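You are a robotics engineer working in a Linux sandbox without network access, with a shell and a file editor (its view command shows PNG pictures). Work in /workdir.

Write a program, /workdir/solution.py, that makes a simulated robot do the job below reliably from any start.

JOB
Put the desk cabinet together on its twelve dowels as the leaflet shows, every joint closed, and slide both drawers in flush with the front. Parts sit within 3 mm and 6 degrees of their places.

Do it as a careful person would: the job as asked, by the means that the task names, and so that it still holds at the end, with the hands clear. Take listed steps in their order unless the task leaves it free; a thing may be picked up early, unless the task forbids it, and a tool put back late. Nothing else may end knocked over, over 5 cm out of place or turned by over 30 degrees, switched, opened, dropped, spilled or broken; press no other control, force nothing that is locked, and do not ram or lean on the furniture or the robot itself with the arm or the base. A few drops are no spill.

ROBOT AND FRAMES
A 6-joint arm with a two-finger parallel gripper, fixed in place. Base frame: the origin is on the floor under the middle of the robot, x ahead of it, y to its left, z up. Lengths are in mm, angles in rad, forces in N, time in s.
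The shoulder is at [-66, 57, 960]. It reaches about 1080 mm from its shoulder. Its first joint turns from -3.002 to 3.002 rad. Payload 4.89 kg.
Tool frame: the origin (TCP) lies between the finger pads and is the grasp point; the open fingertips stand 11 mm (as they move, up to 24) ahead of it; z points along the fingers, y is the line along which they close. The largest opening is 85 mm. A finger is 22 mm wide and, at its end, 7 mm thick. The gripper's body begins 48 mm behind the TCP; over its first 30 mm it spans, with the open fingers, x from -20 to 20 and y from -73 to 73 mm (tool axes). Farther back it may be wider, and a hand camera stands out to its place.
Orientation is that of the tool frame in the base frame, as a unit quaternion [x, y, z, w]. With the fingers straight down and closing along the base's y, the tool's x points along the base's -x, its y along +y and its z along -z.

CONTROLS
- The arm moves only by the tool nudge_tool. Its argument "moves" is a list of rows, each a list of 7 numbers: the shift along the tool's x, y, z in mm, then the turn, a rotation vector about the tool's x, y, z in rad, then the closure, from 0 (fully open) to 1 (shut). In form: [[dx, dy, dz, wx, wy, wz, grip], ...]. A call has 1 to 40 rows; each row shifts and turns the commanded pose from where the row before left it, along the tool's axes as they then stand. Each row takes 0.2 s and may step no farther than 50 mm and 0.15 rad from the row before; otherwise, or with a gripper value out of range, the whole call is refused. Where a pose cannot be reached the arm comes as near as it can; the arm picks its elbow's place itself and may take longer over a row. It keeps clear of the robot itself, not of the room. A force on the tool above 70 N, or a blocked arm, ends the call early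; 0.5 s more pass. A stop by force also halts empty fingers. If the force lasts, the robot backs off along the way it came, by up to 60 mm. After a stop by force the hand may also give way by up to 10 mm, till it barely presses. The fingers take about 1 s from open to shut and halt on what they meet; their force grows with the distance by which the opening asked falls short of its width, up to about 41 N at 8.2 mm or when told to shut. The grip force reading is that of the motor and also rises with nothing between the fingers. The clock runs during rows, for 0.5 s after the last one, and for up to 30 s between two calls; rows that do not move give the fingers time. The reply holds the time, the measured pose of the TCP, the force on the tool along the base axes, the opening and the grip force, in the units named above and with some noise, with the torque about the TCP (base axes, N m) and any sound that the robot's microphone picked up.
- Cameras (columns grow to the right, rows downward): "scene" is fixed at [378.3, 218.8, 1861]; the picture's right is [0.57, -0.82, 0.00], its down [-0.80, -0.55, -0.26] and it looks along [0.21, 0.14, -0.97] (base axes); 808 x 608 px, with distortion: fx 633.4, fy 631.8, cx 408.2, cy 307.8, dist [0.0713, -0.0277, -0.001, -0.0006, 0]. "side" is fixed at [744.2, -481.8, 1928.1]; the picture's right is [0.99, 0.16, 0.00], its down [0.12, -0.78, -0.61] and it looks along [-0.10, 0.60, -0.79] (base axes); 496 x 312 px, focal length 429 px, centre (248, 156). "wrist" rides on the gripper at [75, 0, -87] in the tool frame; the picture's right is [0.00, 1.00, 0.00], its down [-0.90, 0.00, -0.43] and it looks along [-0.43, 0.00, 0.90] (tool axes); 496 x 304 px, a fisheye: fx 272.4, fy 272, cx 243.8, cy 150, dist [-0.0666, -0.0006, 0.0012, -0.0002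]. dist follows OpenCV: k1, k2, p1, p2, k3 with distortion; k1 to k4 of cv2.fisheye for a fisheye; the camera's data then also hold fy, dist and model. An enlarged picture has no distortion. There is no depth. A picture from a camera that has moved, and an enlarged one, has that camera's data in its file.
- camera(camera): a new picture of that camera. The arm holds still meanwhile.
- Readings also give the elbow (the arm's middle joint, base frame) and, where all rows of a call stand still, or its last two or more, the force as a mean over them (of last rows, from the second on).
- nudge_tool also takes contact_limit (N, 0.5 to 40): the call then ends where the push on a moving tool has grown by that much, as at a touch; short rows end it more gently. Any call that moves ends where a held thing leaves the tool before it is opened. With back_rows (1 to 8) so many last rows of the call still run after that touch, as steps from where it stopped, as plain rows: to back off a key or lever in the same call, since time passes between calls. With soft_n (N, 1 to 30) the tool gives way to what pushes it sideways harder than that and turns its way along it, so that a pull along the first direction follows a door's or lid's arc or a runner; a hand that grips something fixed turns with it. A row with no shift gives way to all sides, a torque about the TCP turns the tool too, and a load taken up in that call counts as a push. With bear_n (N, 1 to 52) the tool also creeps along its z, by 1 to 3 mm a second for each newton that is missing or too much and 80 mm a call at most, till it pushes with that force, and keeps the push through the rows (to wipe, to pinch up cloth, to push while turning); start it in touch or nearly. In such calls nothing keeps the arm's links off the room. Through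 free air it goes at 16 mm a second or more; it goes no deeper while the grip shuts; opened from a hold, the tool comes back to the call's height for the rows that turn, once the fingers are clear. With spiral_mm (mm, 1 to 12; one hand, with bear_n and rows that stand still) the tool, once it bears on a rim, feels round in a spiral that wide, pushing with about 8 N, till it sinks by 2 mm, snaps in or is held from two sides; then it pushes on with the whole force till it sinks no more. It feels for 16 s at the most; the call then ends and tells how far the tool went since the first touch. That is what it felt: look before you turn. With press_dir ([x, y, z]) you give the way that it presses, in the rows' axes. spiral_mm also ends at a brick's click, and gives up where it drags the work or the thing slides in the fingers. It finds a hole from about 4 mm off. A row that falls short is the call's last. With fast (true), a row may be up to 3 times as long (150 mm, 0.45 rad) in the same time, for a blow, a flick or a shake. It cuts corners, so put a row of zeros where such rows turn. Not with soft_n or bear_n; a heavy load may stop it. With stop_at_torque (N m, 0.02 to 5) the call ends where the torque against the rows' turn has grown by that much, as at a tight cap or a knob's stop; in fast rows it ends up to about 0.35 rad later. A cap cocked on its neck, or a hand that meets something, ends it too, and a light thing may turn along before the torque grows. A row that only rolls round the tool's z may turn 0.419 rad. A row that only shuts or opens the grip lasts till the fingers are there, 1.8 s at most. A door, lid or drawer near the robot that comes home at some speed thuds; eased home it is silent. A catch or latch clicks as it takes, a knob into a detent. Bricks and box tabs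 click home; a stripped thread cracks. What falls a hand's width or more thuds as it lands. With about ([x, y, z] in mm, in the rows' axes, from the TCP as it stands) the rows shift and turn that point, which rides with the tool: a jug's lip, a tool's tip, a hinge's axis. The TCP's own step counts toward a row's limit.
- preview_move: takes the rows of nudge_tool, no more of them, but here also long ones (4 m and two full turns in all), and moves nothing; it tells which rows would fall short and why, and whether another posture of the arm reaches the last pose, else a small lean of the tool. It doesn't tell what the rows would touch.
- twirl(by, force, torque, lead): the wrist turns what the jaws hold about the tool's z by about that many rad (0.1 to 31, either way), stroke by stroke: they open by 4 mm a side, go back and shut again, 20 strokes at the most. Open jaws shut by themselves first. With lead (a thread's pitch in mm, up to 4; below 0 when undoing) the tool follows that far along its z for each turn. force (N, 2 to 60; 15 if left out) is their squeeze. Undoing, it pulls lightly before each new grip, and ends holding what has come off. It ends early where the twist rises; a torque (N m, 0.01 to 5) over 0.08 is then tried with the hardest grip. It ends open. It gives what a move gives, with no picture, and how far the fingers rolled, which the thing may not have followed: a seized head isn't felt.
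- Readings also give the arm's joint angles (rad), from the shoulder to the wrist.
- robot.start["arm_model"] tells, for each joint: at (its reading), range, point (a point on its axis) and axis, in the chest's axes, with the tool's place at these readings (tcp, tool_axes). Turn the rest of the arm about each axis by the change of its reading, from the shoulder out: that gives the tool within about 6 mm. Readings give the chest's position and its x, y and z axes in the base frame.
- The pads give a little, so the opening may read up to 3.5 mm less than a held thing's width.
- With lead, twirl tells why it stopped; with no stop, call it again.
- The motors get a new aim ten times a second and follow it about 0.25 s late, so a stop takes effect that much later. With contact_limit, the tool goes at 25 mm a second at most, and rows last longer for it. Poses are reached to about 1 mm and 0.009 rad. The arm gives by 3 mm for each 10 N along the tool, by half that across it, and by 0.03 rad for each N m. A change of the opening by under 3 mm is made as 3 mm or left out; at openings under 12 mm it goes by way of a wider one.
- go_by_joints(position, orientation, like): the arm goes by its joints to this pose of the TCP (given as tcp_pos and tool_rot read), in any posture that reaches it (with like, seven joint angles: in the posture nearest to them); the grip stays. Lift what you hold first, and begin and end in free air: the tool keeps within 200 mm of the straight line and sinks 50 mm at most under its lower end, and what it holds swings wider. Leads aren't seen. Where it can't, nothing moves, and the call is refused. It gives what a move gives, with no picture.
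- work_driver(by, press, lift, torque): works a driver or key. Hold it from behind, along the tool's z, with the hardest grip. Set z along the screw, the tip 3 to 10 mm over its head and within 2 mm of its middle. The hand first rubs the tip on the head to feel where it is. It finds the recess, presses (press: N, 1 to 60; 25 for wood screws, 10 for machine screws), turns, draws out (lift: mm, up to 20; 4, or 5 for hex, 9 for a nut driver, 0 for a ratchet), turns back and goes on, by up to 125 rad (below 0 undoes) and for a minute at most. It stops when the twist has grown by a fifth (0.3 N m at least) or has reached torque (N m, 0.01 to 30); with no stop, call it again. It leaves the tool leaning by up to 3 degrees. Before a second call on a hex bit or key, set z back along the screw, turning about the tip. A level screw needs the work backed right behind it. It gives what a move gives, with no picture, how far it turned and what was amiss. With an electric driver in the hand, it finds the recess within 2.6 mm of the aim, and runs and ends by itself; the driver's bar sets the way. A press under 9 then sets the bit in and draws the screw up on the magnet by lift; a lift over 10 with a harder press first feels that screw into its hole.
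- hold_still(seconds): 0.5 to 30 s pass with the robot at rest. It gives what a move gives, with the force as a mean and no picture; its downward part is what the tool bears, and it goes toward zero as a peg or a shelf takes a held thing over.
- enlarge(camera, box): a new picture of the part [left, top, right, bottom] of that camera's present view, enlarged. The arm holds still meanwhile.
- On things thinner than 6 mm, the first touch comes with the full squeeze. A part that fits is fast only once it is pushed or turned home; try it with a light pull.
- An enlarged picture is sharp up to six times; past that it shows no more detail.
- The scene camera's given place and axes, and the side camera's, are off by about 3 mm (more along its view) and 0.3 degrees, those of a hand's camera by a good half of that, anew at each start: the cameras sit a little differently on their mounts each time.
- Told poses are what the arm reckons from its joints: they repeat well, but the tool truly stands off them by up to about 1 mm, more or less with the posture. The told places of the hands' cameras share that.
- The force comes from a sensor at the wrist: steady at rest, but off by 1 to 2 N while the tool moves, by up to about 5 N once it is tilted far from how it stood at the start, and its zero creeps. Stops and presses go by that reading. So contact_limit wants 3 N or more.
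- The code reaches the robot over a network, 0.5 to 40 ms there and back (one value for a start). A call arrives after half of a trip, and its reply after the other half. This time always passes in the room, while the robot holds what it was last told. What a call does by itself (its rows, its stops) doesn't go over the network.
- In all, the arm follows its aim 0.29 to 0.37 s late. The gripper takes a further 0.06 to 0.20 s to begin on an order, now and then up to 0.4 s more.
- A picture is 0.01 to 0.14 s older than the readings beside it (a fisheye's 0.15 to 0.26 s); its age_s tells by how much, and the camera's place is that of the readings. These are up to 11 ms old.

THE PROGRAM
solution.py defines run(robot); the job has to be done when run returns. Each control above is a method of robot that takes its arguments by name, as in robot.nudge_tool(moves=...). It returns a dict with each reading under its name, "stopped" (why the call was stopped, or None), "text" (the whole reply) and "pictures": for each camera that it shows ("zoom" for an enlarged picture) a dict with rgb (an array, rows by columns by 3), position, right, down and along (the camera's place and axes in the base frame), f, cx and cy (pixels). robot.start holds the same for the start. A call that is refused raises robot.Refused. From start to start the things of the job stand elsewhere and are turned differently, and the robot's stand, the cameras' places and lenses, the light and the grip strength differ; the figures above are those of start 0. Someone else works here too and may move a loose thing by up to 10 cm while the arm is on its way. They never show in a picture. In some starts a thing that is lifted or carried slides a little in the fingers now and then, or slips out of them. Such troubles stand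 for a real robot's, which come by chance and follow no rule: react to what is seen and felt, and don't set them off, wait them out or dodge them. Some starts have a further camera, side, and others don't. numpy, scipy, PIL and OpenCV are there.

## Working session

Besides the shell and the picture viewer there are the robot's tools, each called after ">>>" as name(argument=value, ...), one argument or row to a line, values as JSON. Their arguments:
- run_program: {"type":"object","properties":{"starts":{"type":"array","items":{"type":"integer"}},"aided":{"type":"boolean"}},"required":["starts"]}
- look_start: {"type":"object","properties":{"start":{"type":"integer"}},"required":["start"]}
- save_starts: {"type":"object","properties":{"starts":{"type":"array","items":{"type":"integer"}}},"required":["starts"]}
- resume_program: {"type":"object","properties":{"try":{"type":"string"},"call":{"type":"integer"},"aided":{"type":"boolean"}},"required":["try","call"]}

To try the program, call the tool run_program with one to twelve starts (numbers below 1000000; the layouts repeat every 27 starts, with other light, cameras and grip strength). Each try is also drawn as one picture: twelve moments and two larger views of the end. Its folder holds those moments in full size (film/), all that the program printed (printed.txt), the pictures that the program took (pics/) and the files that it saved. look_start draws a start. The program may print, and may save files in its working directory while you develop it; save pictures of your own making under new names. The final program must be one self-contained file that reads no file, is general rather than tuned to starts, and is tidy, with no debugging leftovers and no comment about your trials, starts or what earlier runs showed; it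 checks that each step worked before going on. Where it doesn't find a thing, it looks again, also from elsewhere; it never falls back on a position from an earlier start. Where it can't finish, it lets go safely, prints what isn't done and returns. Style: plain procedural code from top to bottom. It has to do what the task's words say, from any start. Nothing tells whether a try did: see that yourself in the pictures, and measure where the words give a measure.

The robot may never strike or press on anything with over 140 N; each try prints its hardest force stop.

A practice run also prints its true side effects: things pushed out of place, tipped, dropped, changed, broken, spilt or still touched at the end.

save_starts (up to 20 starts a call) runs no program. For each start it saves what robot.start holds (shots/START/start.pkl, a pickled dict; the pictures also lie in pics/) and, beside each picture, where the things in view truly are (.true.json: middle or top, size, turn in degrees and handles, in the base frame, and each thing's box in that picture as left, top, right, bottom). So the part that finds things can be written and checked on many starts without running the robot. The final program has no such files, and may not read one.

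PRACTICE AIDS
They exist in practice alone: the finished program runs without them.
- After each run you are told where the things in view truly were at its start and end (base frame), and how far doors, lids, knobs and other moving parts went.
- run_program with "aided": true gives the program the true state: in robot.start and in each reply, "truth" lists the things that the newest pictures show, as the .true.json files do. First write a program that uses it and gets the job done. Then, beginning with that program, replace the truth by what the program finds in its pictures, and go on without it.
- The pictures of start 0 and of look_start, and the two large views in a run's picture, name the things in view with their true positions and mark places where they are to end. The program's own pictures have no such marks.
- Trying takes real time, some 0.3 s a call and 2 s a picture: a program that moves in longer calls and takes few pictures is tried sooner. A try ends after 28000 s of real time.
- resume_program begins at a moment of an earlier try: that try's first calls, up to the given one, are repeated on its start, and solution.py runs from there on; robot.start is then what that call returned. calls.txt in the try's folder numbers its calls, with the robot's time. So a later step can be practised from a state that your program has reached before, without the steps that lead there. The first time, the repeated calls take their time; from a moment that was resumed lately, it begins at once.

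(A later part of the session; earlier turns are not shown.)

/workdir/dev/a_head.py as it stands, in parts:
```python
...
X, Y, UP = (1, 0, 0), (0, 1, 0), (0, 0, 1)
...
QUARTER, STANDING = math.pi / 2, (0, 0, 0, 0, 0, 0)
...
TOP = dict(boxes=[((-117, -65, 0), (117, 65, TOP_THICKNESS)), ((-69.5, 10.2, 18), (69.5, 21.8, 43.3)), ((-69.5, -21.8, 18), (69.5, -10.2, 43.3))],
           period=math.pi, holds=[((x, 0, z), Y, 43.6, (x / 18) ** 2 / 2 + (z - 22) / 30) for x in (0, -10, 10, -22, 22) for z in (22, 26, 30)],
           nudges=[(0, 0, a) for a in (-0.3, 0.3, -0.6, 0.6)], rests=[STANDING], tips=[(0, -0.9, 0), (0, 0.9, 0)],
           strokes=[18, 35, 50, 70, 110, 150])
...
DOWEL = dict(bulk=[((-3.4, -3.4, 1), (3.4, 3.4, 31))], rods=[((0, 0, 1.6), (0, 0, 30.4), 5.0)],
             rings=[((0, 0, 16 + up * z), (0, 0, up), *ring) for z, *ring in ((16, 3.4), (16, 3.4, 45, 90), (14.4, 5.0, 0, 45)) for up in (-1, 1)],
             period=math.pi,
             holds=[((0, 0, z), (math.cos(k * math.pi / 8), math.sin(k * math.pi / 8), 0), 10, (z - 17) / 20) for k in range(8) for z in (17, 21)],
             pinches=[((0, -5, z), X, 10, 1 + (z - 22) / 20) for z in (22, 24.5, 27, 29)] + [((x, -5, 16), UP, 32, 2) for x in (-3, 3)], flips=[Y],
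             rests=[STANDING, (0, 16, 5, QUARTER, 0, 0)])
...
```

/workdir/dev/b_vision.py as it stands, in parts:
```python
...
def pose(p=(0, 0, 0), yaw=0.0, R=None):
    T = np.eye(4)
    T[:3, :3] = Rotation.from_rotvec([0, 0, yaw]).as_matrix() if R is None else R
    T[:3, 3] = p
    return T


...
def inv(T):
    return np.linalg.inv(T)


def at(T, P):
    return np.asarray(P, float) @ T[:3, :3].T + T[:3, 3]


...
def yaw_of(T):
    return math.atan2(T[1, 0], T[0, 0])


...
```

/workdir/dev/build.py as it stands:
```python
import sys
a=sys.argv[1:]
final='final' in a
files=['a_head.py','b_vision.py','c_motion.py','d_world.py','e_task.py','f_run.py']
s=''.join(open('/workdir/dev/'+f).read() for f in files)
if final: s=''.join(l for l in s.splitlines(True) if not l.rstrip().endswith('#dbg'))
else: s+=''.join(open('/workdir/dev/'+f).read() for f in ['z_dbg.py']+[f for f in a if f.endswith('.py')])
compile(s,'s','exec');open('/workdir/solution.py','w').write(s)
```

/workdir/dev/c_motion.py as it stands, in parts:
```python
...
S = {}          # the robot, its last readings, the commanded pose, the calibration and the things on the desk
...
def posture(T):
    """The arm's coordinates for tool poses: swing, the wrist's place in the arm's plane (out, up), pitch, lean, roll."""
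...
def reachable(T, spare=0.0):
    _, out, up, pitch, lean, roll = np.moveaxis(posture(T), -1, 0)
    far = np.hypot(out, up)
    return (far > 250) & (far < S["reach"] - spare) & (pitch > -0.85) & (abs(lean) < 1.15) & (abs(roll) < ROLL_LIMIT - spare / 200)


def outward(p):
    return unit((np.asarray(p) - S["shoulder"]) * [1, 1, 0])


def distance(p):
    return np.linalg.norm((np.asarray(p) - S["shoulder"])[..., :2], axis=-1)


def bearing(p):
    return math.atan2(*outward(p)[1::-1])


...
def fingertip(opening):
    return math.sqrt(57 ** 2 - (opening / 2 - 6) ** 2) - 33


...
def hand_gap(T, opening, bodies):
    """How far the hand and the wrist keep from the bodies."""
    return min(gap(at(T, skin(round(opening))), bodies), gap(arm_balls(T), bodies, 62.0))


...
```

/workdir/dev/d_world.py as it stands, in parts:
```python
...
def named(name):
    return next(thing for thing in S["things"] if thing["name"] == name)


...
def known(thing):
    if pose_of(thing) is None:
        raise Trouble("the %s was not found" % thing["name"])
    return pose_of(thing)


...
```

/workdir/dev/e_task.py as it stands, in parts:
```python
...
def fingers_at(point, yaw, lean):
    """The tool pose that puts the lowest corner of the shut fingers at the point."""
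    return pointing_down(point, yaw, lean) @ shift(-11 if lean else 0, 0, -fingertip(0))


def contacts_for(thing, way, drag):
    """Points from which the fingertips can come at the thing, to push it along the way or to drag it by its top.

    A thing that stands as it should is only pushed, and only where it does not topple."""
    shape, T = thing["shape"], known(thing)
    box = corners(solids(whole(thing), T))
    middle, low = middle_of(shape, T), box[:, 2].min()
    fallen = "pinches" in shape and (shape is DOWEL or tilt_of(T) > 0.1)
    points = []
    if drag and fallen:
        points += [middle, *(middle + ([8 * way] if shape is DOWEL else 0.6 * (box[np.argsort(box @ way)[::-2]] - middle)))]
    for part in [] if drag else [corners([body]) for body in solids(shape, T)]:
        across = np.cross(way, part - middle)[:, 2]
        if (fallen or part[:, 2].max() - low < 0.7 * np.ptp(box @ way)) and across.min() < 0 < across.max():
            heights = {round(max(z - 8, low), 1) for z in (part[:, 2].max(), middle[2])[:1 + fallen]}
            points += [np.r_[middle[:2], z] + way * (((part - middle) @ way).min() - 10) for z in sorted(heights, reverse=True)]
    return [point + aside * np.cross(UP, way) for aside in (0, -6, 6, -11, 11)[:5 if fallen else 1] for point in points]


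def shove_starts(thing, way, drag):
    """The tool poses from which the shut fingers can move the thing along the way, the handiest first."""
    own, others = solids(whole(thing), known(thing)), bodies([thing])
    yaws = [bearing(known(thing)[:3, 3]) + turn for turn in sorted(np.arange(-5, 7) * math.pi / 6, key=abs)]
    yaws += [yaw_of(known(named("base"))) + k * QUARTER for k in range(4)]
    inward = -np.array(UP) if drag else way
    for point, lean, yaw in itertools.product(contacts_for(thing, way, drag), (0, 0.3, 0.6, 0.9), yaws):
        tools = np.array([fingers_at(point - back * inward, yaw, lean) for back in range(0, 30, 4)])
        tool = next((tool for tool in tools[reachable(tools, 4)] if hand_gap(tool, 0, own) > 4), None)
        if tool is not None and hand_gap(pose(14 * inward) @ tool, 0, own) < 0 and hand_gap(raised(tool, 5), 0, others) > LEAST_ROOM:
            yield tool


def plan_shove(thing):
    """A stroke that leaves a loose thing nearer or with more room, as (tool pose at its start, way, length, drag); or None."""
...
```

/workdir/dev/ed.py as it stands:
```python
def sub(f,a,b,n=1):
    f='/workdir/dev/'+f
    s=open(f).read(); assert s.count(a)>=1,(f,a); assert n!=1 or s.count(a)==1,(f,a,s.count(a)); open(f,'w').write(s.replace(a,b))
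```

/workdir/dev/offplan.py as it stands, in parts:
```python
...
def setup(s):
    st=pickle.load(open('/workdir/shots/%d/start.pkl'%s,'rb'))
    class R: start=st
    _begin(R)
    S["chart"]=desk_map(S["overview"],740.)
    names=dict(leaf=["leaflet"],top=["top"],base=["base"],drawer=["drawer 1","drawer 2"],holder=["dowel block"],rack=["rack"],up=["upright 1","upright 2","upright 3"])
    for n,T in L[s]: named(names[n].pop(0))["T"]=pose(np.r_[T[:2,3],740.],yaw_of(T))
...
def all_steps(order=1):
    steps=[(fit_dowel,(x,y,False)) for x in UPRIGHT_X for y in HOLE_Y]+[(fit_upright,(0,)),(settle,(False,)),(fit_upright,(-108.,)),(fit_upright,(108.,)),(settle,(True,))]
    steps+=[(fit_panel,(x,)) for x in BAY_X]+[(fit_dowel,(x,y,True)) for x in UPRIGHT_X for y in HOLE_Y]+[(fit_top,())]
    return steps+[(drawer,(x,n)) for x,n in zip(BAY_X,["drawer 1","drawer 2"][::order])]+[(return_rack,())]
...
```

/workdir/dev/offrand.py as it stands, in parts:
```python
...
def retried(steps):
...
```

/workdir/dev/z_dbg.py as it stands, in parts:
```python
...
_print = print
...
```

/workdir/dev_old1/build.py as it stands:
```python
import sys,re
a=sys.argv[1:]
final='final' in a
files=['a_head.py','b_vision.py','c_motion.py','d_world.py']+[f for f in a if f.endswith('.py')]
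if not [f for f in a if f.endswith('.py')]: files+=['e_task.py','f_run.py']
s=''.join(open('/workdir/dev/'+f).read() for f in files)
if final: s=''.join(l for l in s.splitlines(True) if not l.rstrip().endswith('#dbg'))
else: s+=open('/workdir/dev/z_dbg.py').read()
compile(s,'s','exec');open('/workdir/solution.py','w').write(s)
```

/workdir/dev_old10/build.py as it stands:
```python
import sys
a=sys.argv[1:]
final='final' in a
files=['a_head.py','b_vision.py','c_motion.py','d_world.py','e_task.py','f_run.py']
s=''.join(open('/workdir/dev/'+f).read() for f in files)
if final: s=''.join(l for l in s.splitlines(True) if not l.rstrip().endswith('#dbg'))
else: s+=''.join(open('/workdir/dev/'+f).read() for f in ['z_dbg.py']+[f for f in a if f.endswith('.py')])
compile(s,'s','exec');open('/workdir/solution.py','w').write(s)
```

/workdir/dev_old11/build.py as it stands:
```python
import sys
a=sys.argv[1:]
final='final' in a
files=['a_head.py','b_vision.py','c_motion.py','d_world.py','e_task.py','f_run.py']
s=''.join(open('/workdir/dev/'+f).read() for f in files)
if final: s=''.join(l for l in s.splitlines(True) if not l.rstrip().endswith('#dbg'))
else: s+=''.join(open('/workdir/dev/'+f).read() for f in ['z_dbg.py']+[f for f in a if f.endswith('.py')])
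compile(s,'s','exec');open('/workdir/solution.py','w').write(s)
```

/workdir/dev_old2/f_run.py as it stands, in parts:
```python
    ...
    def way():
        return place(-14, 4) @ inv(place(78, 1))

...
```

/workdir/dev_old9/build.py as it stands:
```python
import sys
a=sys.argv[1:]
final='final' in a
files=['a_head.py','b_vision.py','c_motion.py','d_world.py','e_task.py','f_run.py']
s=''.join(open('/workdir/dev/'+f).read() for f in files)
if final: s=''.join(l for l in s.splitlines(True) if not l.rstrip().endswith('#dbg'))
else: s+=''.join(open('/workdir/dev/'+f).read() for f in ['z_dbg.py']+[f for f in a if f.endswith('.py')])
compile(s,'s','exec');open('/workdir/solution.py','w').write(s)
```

```bash
cd /workdir; python3 dev/build.py; cd dev; cat > x6.py <<'E'
import sys
__name__="x"
exec(open('/workdir/dev/offplan.py').read())
setup(15); top=named("top"); T0=top["T"].copy()
_print(T0[:3,3],math.degrees(yaw_of(T0)),distance(T0[:3,3]),math.degrees(bearing(T0[:3,3])),{k:S[k] for k in "upper fore sideways wrist hand reach".split()})
for t in S["things"]:
    if t["shape"] is DOWEL: t.update(host=None,T=None)
for d in (-4,-2,0,2,4,8):
    top["T"]=pose(d*outward(T0[:3,3]))@T0
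    r=plan_shove(top)
    if r: _print(d,at(inv(top["T"]),at(r[0],(0,0,fingertip(0)))),(inv(top["T"])@r[0])[:3,2],top["T"][:3,:3].T@r[1],r[2],np.hypot(*posture(r[0])[1:3]))
    else: _print(d,None)
for lean in (0,0.3,0.5,0.6,0.7,0.8,0.9,1.0,1.1,1.2):
    row=[]
    for turn in (0,0.5,-0.5,1,-1,1.57,-1.57):
        rs=[r for r in range(850,1250,2) if reachable(fingers_at(S["shoulder"]*[1,1,0]+[r,0,740+33],turn,lean),4)]
        row.append(max(rs) if rs else 0)
    _print(lean,row)
E
python3 x6.py
```

```text
[632.  870.4 740. ] 120.93479259636375 1041.3738785361556 56.67706466062078 {'upper': np.float64(424.9644430262364), 'fore': np.float64(392.0071216909453), 'sideways': np.float64(133.96662), 'wrist': np.float64(99.97071999999997), 'hand': np.float64(242.0500399235259), 'reach': np.float64(813.9715647171818)}
-4 [  3.  -46.   43.9] [ 0.3 -0.7 -0.6] [-0.  1.  0.] 70 803.9166675148779
-2 [  3.  -46.   43.9] [ 0.3 -0.7 -0.6] [-0.  1.  0.] 70 805.9308019376957
0 [  3.  -46.   43.9] [ 0.3 -0.7 -0.6] [-0.  1.  0.] 70 807.9448679413065
2 [  3.  -46.   43.9] [ 0.3 -0.7 -0.6] [-0.  1.  0.] 70 809.9588660226842
4 None
8 None
0 [914, 914, 914, 914, 914, 914, 914]
0.3 [982, 974, 972, 950, 950, 912, 914]
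0.5 [1024, 1012, 1010, 974, 972, 908, 910]
0.6 [1042, 1030, 1024, 986, 980, 904, 908]
0.7 [1058, 1042, 1038, 994, 988, 900, 904]
0.8 [1070, 1054, 1046, 1002, 992, 894, 900]
0.9 [1078, 1060, 1052, 1006, 994, 886, 896]
1.0 [1082, 1064, 1054, 1010, 992, 878, 892]
1.1 [1084, 1062, 1052, 1010, 986, 868, 886]
1.2 [1082, 1056, 1048, 0, 974, 854, 0]
```

```bash
cd /workdir/dev; python3 - <<'E'
from ed import sub
sub('e_task.py','''            heights = {round(max(z - 8, low), 1) for z in (part[:, 2].max(), middle[2])[:1 + fallen]}
            points += [np.r_[middle[:2], z] + way * (((part - middle) @ way).min() - 10) for z in sorted(heights, reverse=True)]
    return [point + aside * np.cross(UP, way) for aside in (0, -6, 6, -11, 11)[:5 if fallen else 1] for point in points]
''','''            heights = {round(max(z - 8, low), 1) for z in (part[:, 2].max(), middle[2])[:1 + fallen]}
            points += [np.r_[middle[:2], z] + way * (((part - middle) @ way).min() - 10) for z in sorted(heights, reverse=True)]
    asides = (0, -6, 6, -11, 11) if fallen else (0,)
    if shape is TOP and not drag and abs(way @ T[:3, 1]) > 0.9:    # a corner of the fingers also fits between its rails
        points, asides = points + [at(T, (0, 0, 38.3))], (0, -25, 25, -50, 50)
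    return [point + aside * np.cross(UP, way) for aside in asides for point in points]
''')
sub('e_task.py','''    yaws += [yaw_of(known(named("base"))) + k * QUARTER for k in range(4)]
''','''    yaws += [yaw_of(known(named("base"))) + k * QUARTER for k in range(4)] + [math.atan2(-way[1], -way[0])]
''')
sub('e_task.py','''        tool = next((tool for tool in tools[reachable(tools, 4)] if hand_gap(tool, 0, own) > 4), None)
''','''        tool = next((tool for tool in tools[reachable(tools, 4)] if hand_gap(tool, 0, own) > (1.5 if thing["shape"] is TOP else 4)), None)
''')
E
cd ..; python3 dev/build.py; cd dev; sed -i 's/for d in (-4,-2,0,2,4,8)/for d in (0,4,8,16,24,32,40,48,56)/; /^for lean/,$d' x6.py; time python3 x6.py; cat z_dbg.py res.py
```

```text
[632.  870.4 740. ] 120.93479259636375 1041.3738785361556 56.67706466062078 {'upper': np.float64(424.9644430262364), 'fore': np.float64(392.0071216909453), 'sideways': np.float64(133.96662), 'wrist': np.float64(99.97071999999997), 'hand': np.float64(242.0500399235259), 'reach': np.float64(813.9715647171818)}
0 [  3.  -46.   43.9] [ 0.3 -0.7 -0.6] [-0.  1.  0.] 70 807.9448679413065
4 [ 3.  -6.2 46.9] [ 0.3 -0.7 -0.6] [-0.  1.  0.] 70 775.4910782797501
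8 [ 3.  -6.2 46.9] [ 0.3 -0.7 -0.6] [-0.  1.  0.] 70 779.5224384128352
16 [ 3.  -6.2 46.9] [ 0.3 -0.7 -0.6] [-0.  1.  0.] 70 787.5842453155806
24 [ 3.  -6.2 46.9] [ 0.3 -0.7 -0.6] [-0.  1.  0.] 70 795.6448637614546
32 [ 3.  -6.2 46.9] [ 0.3 -0.7 -0.6] [-0.  1.  0.] 110 803.7043278030613
40 [-22.   -6.2  46.9] [ 0.3 -0.7 -0.6] [-0.  1.  0.] 110 800.9387742977899
48 [-22.   -6.2  46.9] [ 0.3 -0.7 -0.6] [-0.  1.  0.] 110 808.9982229526832
56 [-47.   -6.2  46.9] [ 0.3 -0.7 -0.6] [-0.  1.  0.] 110 806.7893165813813


# ---- debugging
import pickle, time, os
np.set_printoptions(precision=1, suppress=True, linewidth=170)
DBG = dict(n=0, t0=time.time(), calls=0, log=open("log.txt", "w") if os.path.basename(os.getcwd()) not in ("workdir", "dev") else None)
SHAPES = dict(BASE=BASE, UPRIGHT=UPRIGHT, PANEL=PANEL, TOP=TOP, DRAWER=DRAWER, DOWEL=DOWEL, HOLDER=HOLDER, RACK=RACK, LEAFLET=LEAFLET)
_print = print


def print(*a):
    _print("[%.0f]" % S["reply"]["time_s"], *a, flush=True)
    dbg("!!!!", *a)


def dbg(*a):
    _print("[%.0f]" % S["reply"]["time_s"], *a, flush=True, file=DBG["log"])


def dbg_move(reply, options):
    extra = [l for l in reply["text"].split("\n") if l.split(":")[0] not in ("time_s", "tcp_pos", "tool_rot", "contact_force", "moment", "gripper_width",
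             "grasp_force", "joint angles", "elbow", "chest position", "chest axes", "mean force") and not l.startswith("joints allow") and "changed by as much" not in l]
    if extra:
        dbg("     mv", options, "p", S["tool"][:3, 3], "F", S["force"], "M", reply["moment"], "w", S["opening"], " / ".join(extra)[:230])


def dbg_fit(name, view, items, others=()):
    im = cv2.resize(view["rgb"], None, fx=1.5, fy=1.5, interpolation=cv2.INTER_CUBIC)
    for shape, T in items:
        p = edge_profiles(view, shape, T, others, 2)
        if p:
            w, v = nearest_edge(p, offsets(p, T), 1.2)
            for q, x in zip(p["uv"], v):
                cv2.circle(im, tuple(int(a) for a in np.round(((q + 0.5) * 1.5 - 0.5) * 8)), 9, (0, 255, 0) if x > 0.4 else (255, 0, 0), -1, cv2.LINE_AA, 3)
    DBG["n"] += 1
    cv2.putText(im, "%d %s t=%.0f" % (DBG["n"], name, S["reply"]["time_s"]), (5, 22), 0, 0.7, (255, 255, 0), 2)
    cv2.imwrite("f%04d_%03d_%s.jpg" % (S["reply"]["time_s"], DBG["n"], name.replace(" ", "_")), im[..., ::-1], [cv2.IMWRITE_JPEG_QUALITY, 80])


def dbg_step(k, name, where):
    dbg("=== step", k, name, where, "real %.0f cpu %.0f" % (time.time() - DBG["t0"], time.process_time()))
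    state = {key: v for key, v in S.items() if key not in ("robot", "reply", "grips")}
    state["things"] = [dict(t, shape=next(n for n, s in SHAPES.items() if s is t["shape"])) for t in S["things"]]
    small = lambda v: dict(v, img=v["img"][..., :1].astype(np.uint8), rgb=None)
    state["overview"] = small(S["overview"]); state["lens"] = dict(S["lens"], rgb=S["lens"]["rgb"][..., :1] * 0)
    if "chart" in S: state["chart"] = dict(x=S["chart"]["x"].astype(np.float32), y=S["chart"]["y"].astype(np.float32), desk=S["chart"]["desk"], cell=S["chart"]["cell"])
    import gzip
    pickle.dump((k, state), gzip.open("state%02d_%.1f.pkl" % (k, S["reply"]["time_s"]), "wb", 1))


def load_state(path):
    import gzip
    k, state = pickle.load(gzip.open(path, "rb"))
    S.update(state, grips={})
    for t in S["things"]:
        t["shape"] = SHAPES[t["shape"]]
    return k


_begin = begin


def begin(robot):
    if robot.start["time_s"] < 1:
        return _begin(robot)
    S["robot"] = robot
    note(robot.start)


def dbg_resume(robot):
    if robot.start["time_s"] < 1:
        return 0
    k = load_state(open("/workdir/dev/resume.txt").read().strip())
    note(robot.start)
    S["adrift"] = True
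    return k


def _record(function):
    def wrapped(*a):
        import sys
        view = function(*a)
        caller = sys._getframe(1)
        thing = caller.f_locals.get("thing")
        state = {key: S[key] for key in ("tool", "opening", "mount", "desk", "scene_error", "eye", "places", "aim") if key in S}
        state["things"] = [dict(t, shape=next(n for n, s in SHAPES.items() if s is t["shape"])) for t in S["things"]]
        small = dict(view, img=None, rgb=cv2.imencode(".png", view["rgb"])[1])
        with open("cases.pkl", "ab") as f:
            pickle.dump(dict(t=S["reply"]["time_s"], caller=caller.f_code.co_name, name=thing["name"] if isinstance(thing, dict) else None, state=state, view=small), f)
        return view
    return wrapped


wrist_view, scene_view = _record(wrist_view), _record(scene_view)


def dbg_error(trouble):
    if not isinstance(trouble, Trouble):
        import traceback
        dbg(traceback.format_exc())


def dbg_final():
    robot, base = S["robot"], named("base")
    if "truth" not in robot.start or base["T"] is None:
        return
    seen = {}
    for p in [(-54, -60, 60), (54, -60, 60), (-54, 55, 60), (54, 55, 60), (-108, 0, 60), (108, 0, 60), (0, 0, 60)]:
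        u, v = project(S["overview"], at(base["T"], p))
        for t in robot.enlarge(camera="scene", box=[int(u - 12), int(v - 9), int(u + 12), int(v + 9)]).get("truth", []):
            seen[t["name"], tuple(t["centre"])] = t
    b = [t for t in seen.values() if t["name"] == "cabinet base"]
    T = pose(np.r_[b[0]["centre"][:2], 740], yaw_of(base["T"])) if b else base["T"]
    lines = {}
    for key in sorted(seen):
        t = seen[key]
        lines.setdefault(t["name"], []).append("(%.0f %.0f %.0f y%.0f t%s)" % (*at(inv(T), t["centre"]), math.degrees(wrap(math.radians(t["yaw"]) - yaw_of(T), math.pi)), t.get("tilt")))
    for name in lines:
        if "dowel" in name:
            print("TRUE", name, len(lines[name]), sorted(set(l.split()[2] for l in lines[name])))
        else:
            print("TRUE", name, " ".join(lines[name]))


_run = run


def run(robot):
    _run(robot)
    dbg_final()
import sys,glob,re
run=glob.glob('/workdir/runs/%03d_*'%int(sys.argv[1]))
run=[r for r in run if len(sys.argv)<4 or r.endswith('start'+sys.argv[3])][0]
f=sorted(glob.glob(run+'/state%02d_*.pkl'%int(sys.argv[2])))[-1]
t=float(re.search(r'_([\d.]+)\.pkl',f).group(1))
calls=[l.split() for l in open(run+'/calls.txt') if l[0].isdigit()]
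c=[c for c in calls if abs(float(c[1])-t)<0.051][-1]
open('/workdir/dev/resume.txt','w').write(f)
print(run.split('/')[-1],'call',c)
real	0m3.073s
user	0m3.129s
sys	0m0.090s
```

```bash
cd /workdir; cat > dev/t_gap.py <<'E'


_contacts_for = contacts_for
PATIENCE = 300.0


def contacts_for(thing, way, drag):
    points = _contacts_for(thing, way, drag)
    return [p for p in points if thing["shape"] is not TOP or abs(at(inv(known(thing)), p)[2] - 38.3) < 0.2]
E
python3 dev/build.py t_gap.py; python3 dev/res.py 43 20 15
```

```text
043_start15 call ['562', '1015.0', 's', 'nudge_tool']
```

>>> resume_program(
  try="043_start15",
  call=562,
)

```text
start 15: the program ran to its end; ended at 1393 s after 172 calls; force stops 0; side effects: none; picture: runs/047_start15/film.png
truly, at the start (base frame, mm): cabinet base middle [674.0, 468.0, 750.0], turned 46.0 degrees; beech dowel middle [486.0, 633.0, 762.0], turned -31.0 degrees; beech dowel middle [521.0, 613.0, 762.0], turned -31.0 degrees; beech dowel middle [555.0, 592.0, 762.0], turned -31.0 degrees; beech dowel middle [589.0, 572.0, 762.0], turned -31.0 degrees; beech dowel middle [507.0, 667.0, 762.0], turned -31.0 degrees; beech dowel middle [541.0, 647.0, 762.0], turned -31.0 degrees; beech dowel middle [575.0, 627.0, 762.0], turned -31.0 degrees; beech dowel middle [610.0, 606.0, 762.0], turned -31.0 degrees; beech dowel middle [527.0, 702.0, 762.0], turned -31.0 degrees; beech dowel middle [561.0, 681.0, 762.0], turned -31.0 degrees; beech dowel middle [596.0, 661.0, 762.0], turned -31.0 degrees; beech dowel middle [630.0, 641.0, 762.0], turned -31.0 degrees; cabinet upright middle [1072.0, 15.0, 770.0], turned 140.0 degrees; cabinet upright middle [748.0, 285.0, 770.0], turned 87.0 degrees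; cabinet upright middle [935.0, 57.0, 770.0], turned 45.0 degrees
truly, at the end (base frame, mm): cabinet base middle [673.0, 467.0, 750.0], turned 46.0 degrees; cabinet upright middle [747.0, 546.0, 791.0], turned 46.0 degrees; cabinet upright middle [673.0, 467.0, 791.0], turned 46.0 degrees; cabinet upright middle [598.0, 389.0, 791.0], turned 46.0 degrees; thin back panel middle [595.0, 466.0, 786.0], turned 46.0 degrees; yellow drawer middle [648.0, 416.0, 790.0], turned 46.0 degrees; thin back panel middle [669.0, 546.0, 786.0], turned -134.0 degrees; teal drawer middle [723.0, 494.0, 790.0], turned 46.0 degrees; cabinet top middle [672.0, 467.0, 843.0], turned 46.0 degrees
[1393] The cabinet is together and both drawers are in.
```

```bash
cd /workdir; head -50 runs/047_start15/log.txt | cut -c1-220; ls runs | tail -5
```

```text
[1015] === step 20 top () real 1492 cpu 1
[1022]   check leaflet [-0.5  0.3  1.1] 0.99
[1022]   check top [-0.  -0.1  2.5] 0.82
[1022]   check base [-0.   1.3  5.1] 0.79
[1022]   check drawer 1 [-0.3  0.9  0.6] 0.94
[1022]   check drawer 2 [-0.2  1.5  1.2] 0.89
[1022]   check dowel block [0.1 3.  0.2] 0.81
[1022]   check rack [0.3 2.2 1.5] 0.9
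[1022] shove top [-60.1 -35.9   0. ] lean 52 
[1046]   check leaflet [-0.5  0.3  1.1] 0.99
[1046]   check base [-0.   1.3  5.1] 0.79
[1046]   check drawer 1 [-0.3  0.8  0.6] 0.94
[1046]   check drawer 2 [-0.2  1.5  1.2] 0.89
[1046]   check dowel block [-0.5  2.1  0. ] 0.8
[1046]   check rack [0.3 2.1 1.5] 0.89
[1048]     guess top [570.8 835.2 764. ] [ -0.1  -0.2 100. ] 0.88 0.88 284
[1048]     guess top [570.8 835.2 764. ] [ -0.1  -0.2 100. ] 0.88 0.88 284
[1048]     guess top [572.7 831.4 764.5] [-12.3  -0.4  99.2] 0.68 0.68 179
[1063]     inspected top [570.2 834.7 761.1] [ -0.1  -0.6 100. ] 0.85 0.85 [459, 459, 459, 459, 458, 274, 274, 256]
[1063]     level [570.2 834.7 761.2] 0.85 0.85 457 1.2
[1063] pick top lean 30 room 7.4 [-10.9   0.   44.9]  
[1072]   look top [-0.   0.1 -0.2] 0 0.84
[1072]   look top [-0.   0.1 -0.2] 0 0.84
[1076]   gripped 44.0 [-1.5 -1.   0.1]
[1084]   in hand top [-0.4 -0.7  0.1] [-0.2 -1.6  1.1] 0.82
[1084]   in hand top [-0.4 -0.7  0.1] [-0.1 -1.5  1.1] 0.82
[1084]   in hand top [-0.4 -0.7  0.1] [-0.2 -1.6  1.1] 0.82
[1084]   look base [0.7 0.6 0.1] 4 0.84
[1084]   look base [0.7 0.6 0.2] 4 0.84
[1089]   lowered 11.1 [ 0.1 -0.4]
[1091]        press 8.07 [-0.7  1.   0.1]
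[1093]        press 5.67 [-0.6 -1.  -1.4]
[1095]        press 2.57 [-0.1  0.1 -0.8]
[1097]        press 0.67 [-0.8 -1.3  1.3]
[1099]        press -1.83 [-0.5 -0.4  5.3]
[1111]   pressed 0.29
[1119]   pressed 0.29
[1120] === step 21 drawer (-54.0,) real 1657 cpu 10
[1127]   look drawer 1 [-0.6 -0.2 -0.2] 4 0.91
[1127]   look drawer 1 [-0.6 -0.2 -0.2] 4 0.91
[1127] front colour 0.84312916
[1134]   look base [-1.1 -0.2 -0.2] 0 0.84
[1134]   look base [-1.1 -0.2 -0.2] 0 0.84
[1134]   base alone [ 0.   0.2 -0.1] -2 0.94
[1134]   seat top [-0.4  0.5 -0.1] [6.1 0.5 3. ] 0.89
[1134]   seat upright 3 [ 0.4 -0.1  0. ] [ 0.9  0.5 -4.7] 0.97
[1134]   seat upright 1 [1.1 0.3 0. ] [ 1.   0.  15.3] 0.94
[1134]   seat upright 2 [-0.5 -0.1  0. ] [ 0.1 -0.3 18.1] 0.92
[1134] pick yellow drawer lean 0 room 6.9 [  0.  -51.5  71. ]  
[1144]   look yellow drawer [-0.8  0.2 -0. ] 0 0.97
043_start20
044_start15
045_start42
045_start47
047_start15
```

```bash
cd /workdir; python3 dev/build.py; cd dev; cat > offjit.py <<'E'
"""offjit.py SEED: the known layouts, shifted outwards and jittered"""
import sys
seed=int(sys.argv[1]); sys.argv=["x","lib"]
exec(open('/workdir/dev/offrand.py').read())
for s in sorted(L):
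    rng=np.random.default_rng(100*seed+s); setup(s); out=[]; t0=time.time()
    by=rng.uniform(2,9)*outward(named("leaflet")["T"][:3,3])
    for t in S["things"]:
        if not t["host"]: t["T"]=pose(by+np.r_[rng.normal(0,1.5,2),0])@t["T"]@pose(yaw=rng.normal(0,0.01))
    ok=retried(all_steps(1-2*(seed%2)))
    _print(s,"ok" if ok else "FAIL","%.0fs"%(time.time()-t0)," ".join(o for o in out if not re.match(r"(d\d+|u\d|p\d|top|drawer \d)\(0 r",o)),flush=True)
E
export OMP_NUM_THREADS=1; (python3 offjit.py 0; python3 offjit.py 2) > /tmp/j0.txt 2>&1 & (python3 offjit.py 1; python3 offjit.py 3) > /tmp/j1.txt 2>&1; wait; cat /tmp/j0.txt /tmp/j1.txt | grep -c ok; grep -h "FAIL\|X(\|shoved\|NO CAB" /tmp/j0.txt /tmp/j1.txt | cut -c1-400
```

```text
84
15 ok 8s u2(10 r8) -> base lean 10; u3(30 r8) -> base lean 30; rack(0 r8) -> desk r681 rest0 lean 0; [top was shoved to r984 lean 52] top(40 r8) -> base lean 40; drawer 2(50 r8) -> desk r879 rest0 lean 50; rack(0 r8) -> desk r927 rest0 lean 0;
15 ok 17s u3(30 r8) -> base lean 30; rack(0 r8) -> desk r786 rest0 lean 0; [top was shoved to r983 lean 52] top(40 r8) -> base lean 40; drawer 2(50 r8) -> desk r868 rest0 lean 50; [10s] rack(0 r8) -> desk r926 rest0 lean 0;
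15 ok 8s u2(10 r8) -> base lean 10; u3(30 r8) -> base lean 30; rack(0 r8) -> desk r668 rest0 lean 0; [top was shoved to r984 lean 52] top(40 r8) -> base lean 40; drawer 2(50 r8) -> desk r879 rest0 lean 50; rack(0 r8) -> desk r925 rest0 lean 0;
15 ok 8s u2(10 r8) -> base lean 10; u3(30 r8) -> base lean 30; rack(0 r4) -> desk r666 rest0 lean 0; [top was shoved to r988 lean 52] top(40 r8) -> base lean 40; drawer 2(50 r8) -> desk r879 rest0 lean 50; rack(10 r5) -> desk r923 rest0 lean 10;
```

```bash
cd /workdir; python3 dev/build.py final; grep -c "dbg" solution.py; rm -rf dev_old11; mkdir dev_old11; cp dev/*.py dev_old11/; cp solution.py sol_048.py
```

```text
0
```

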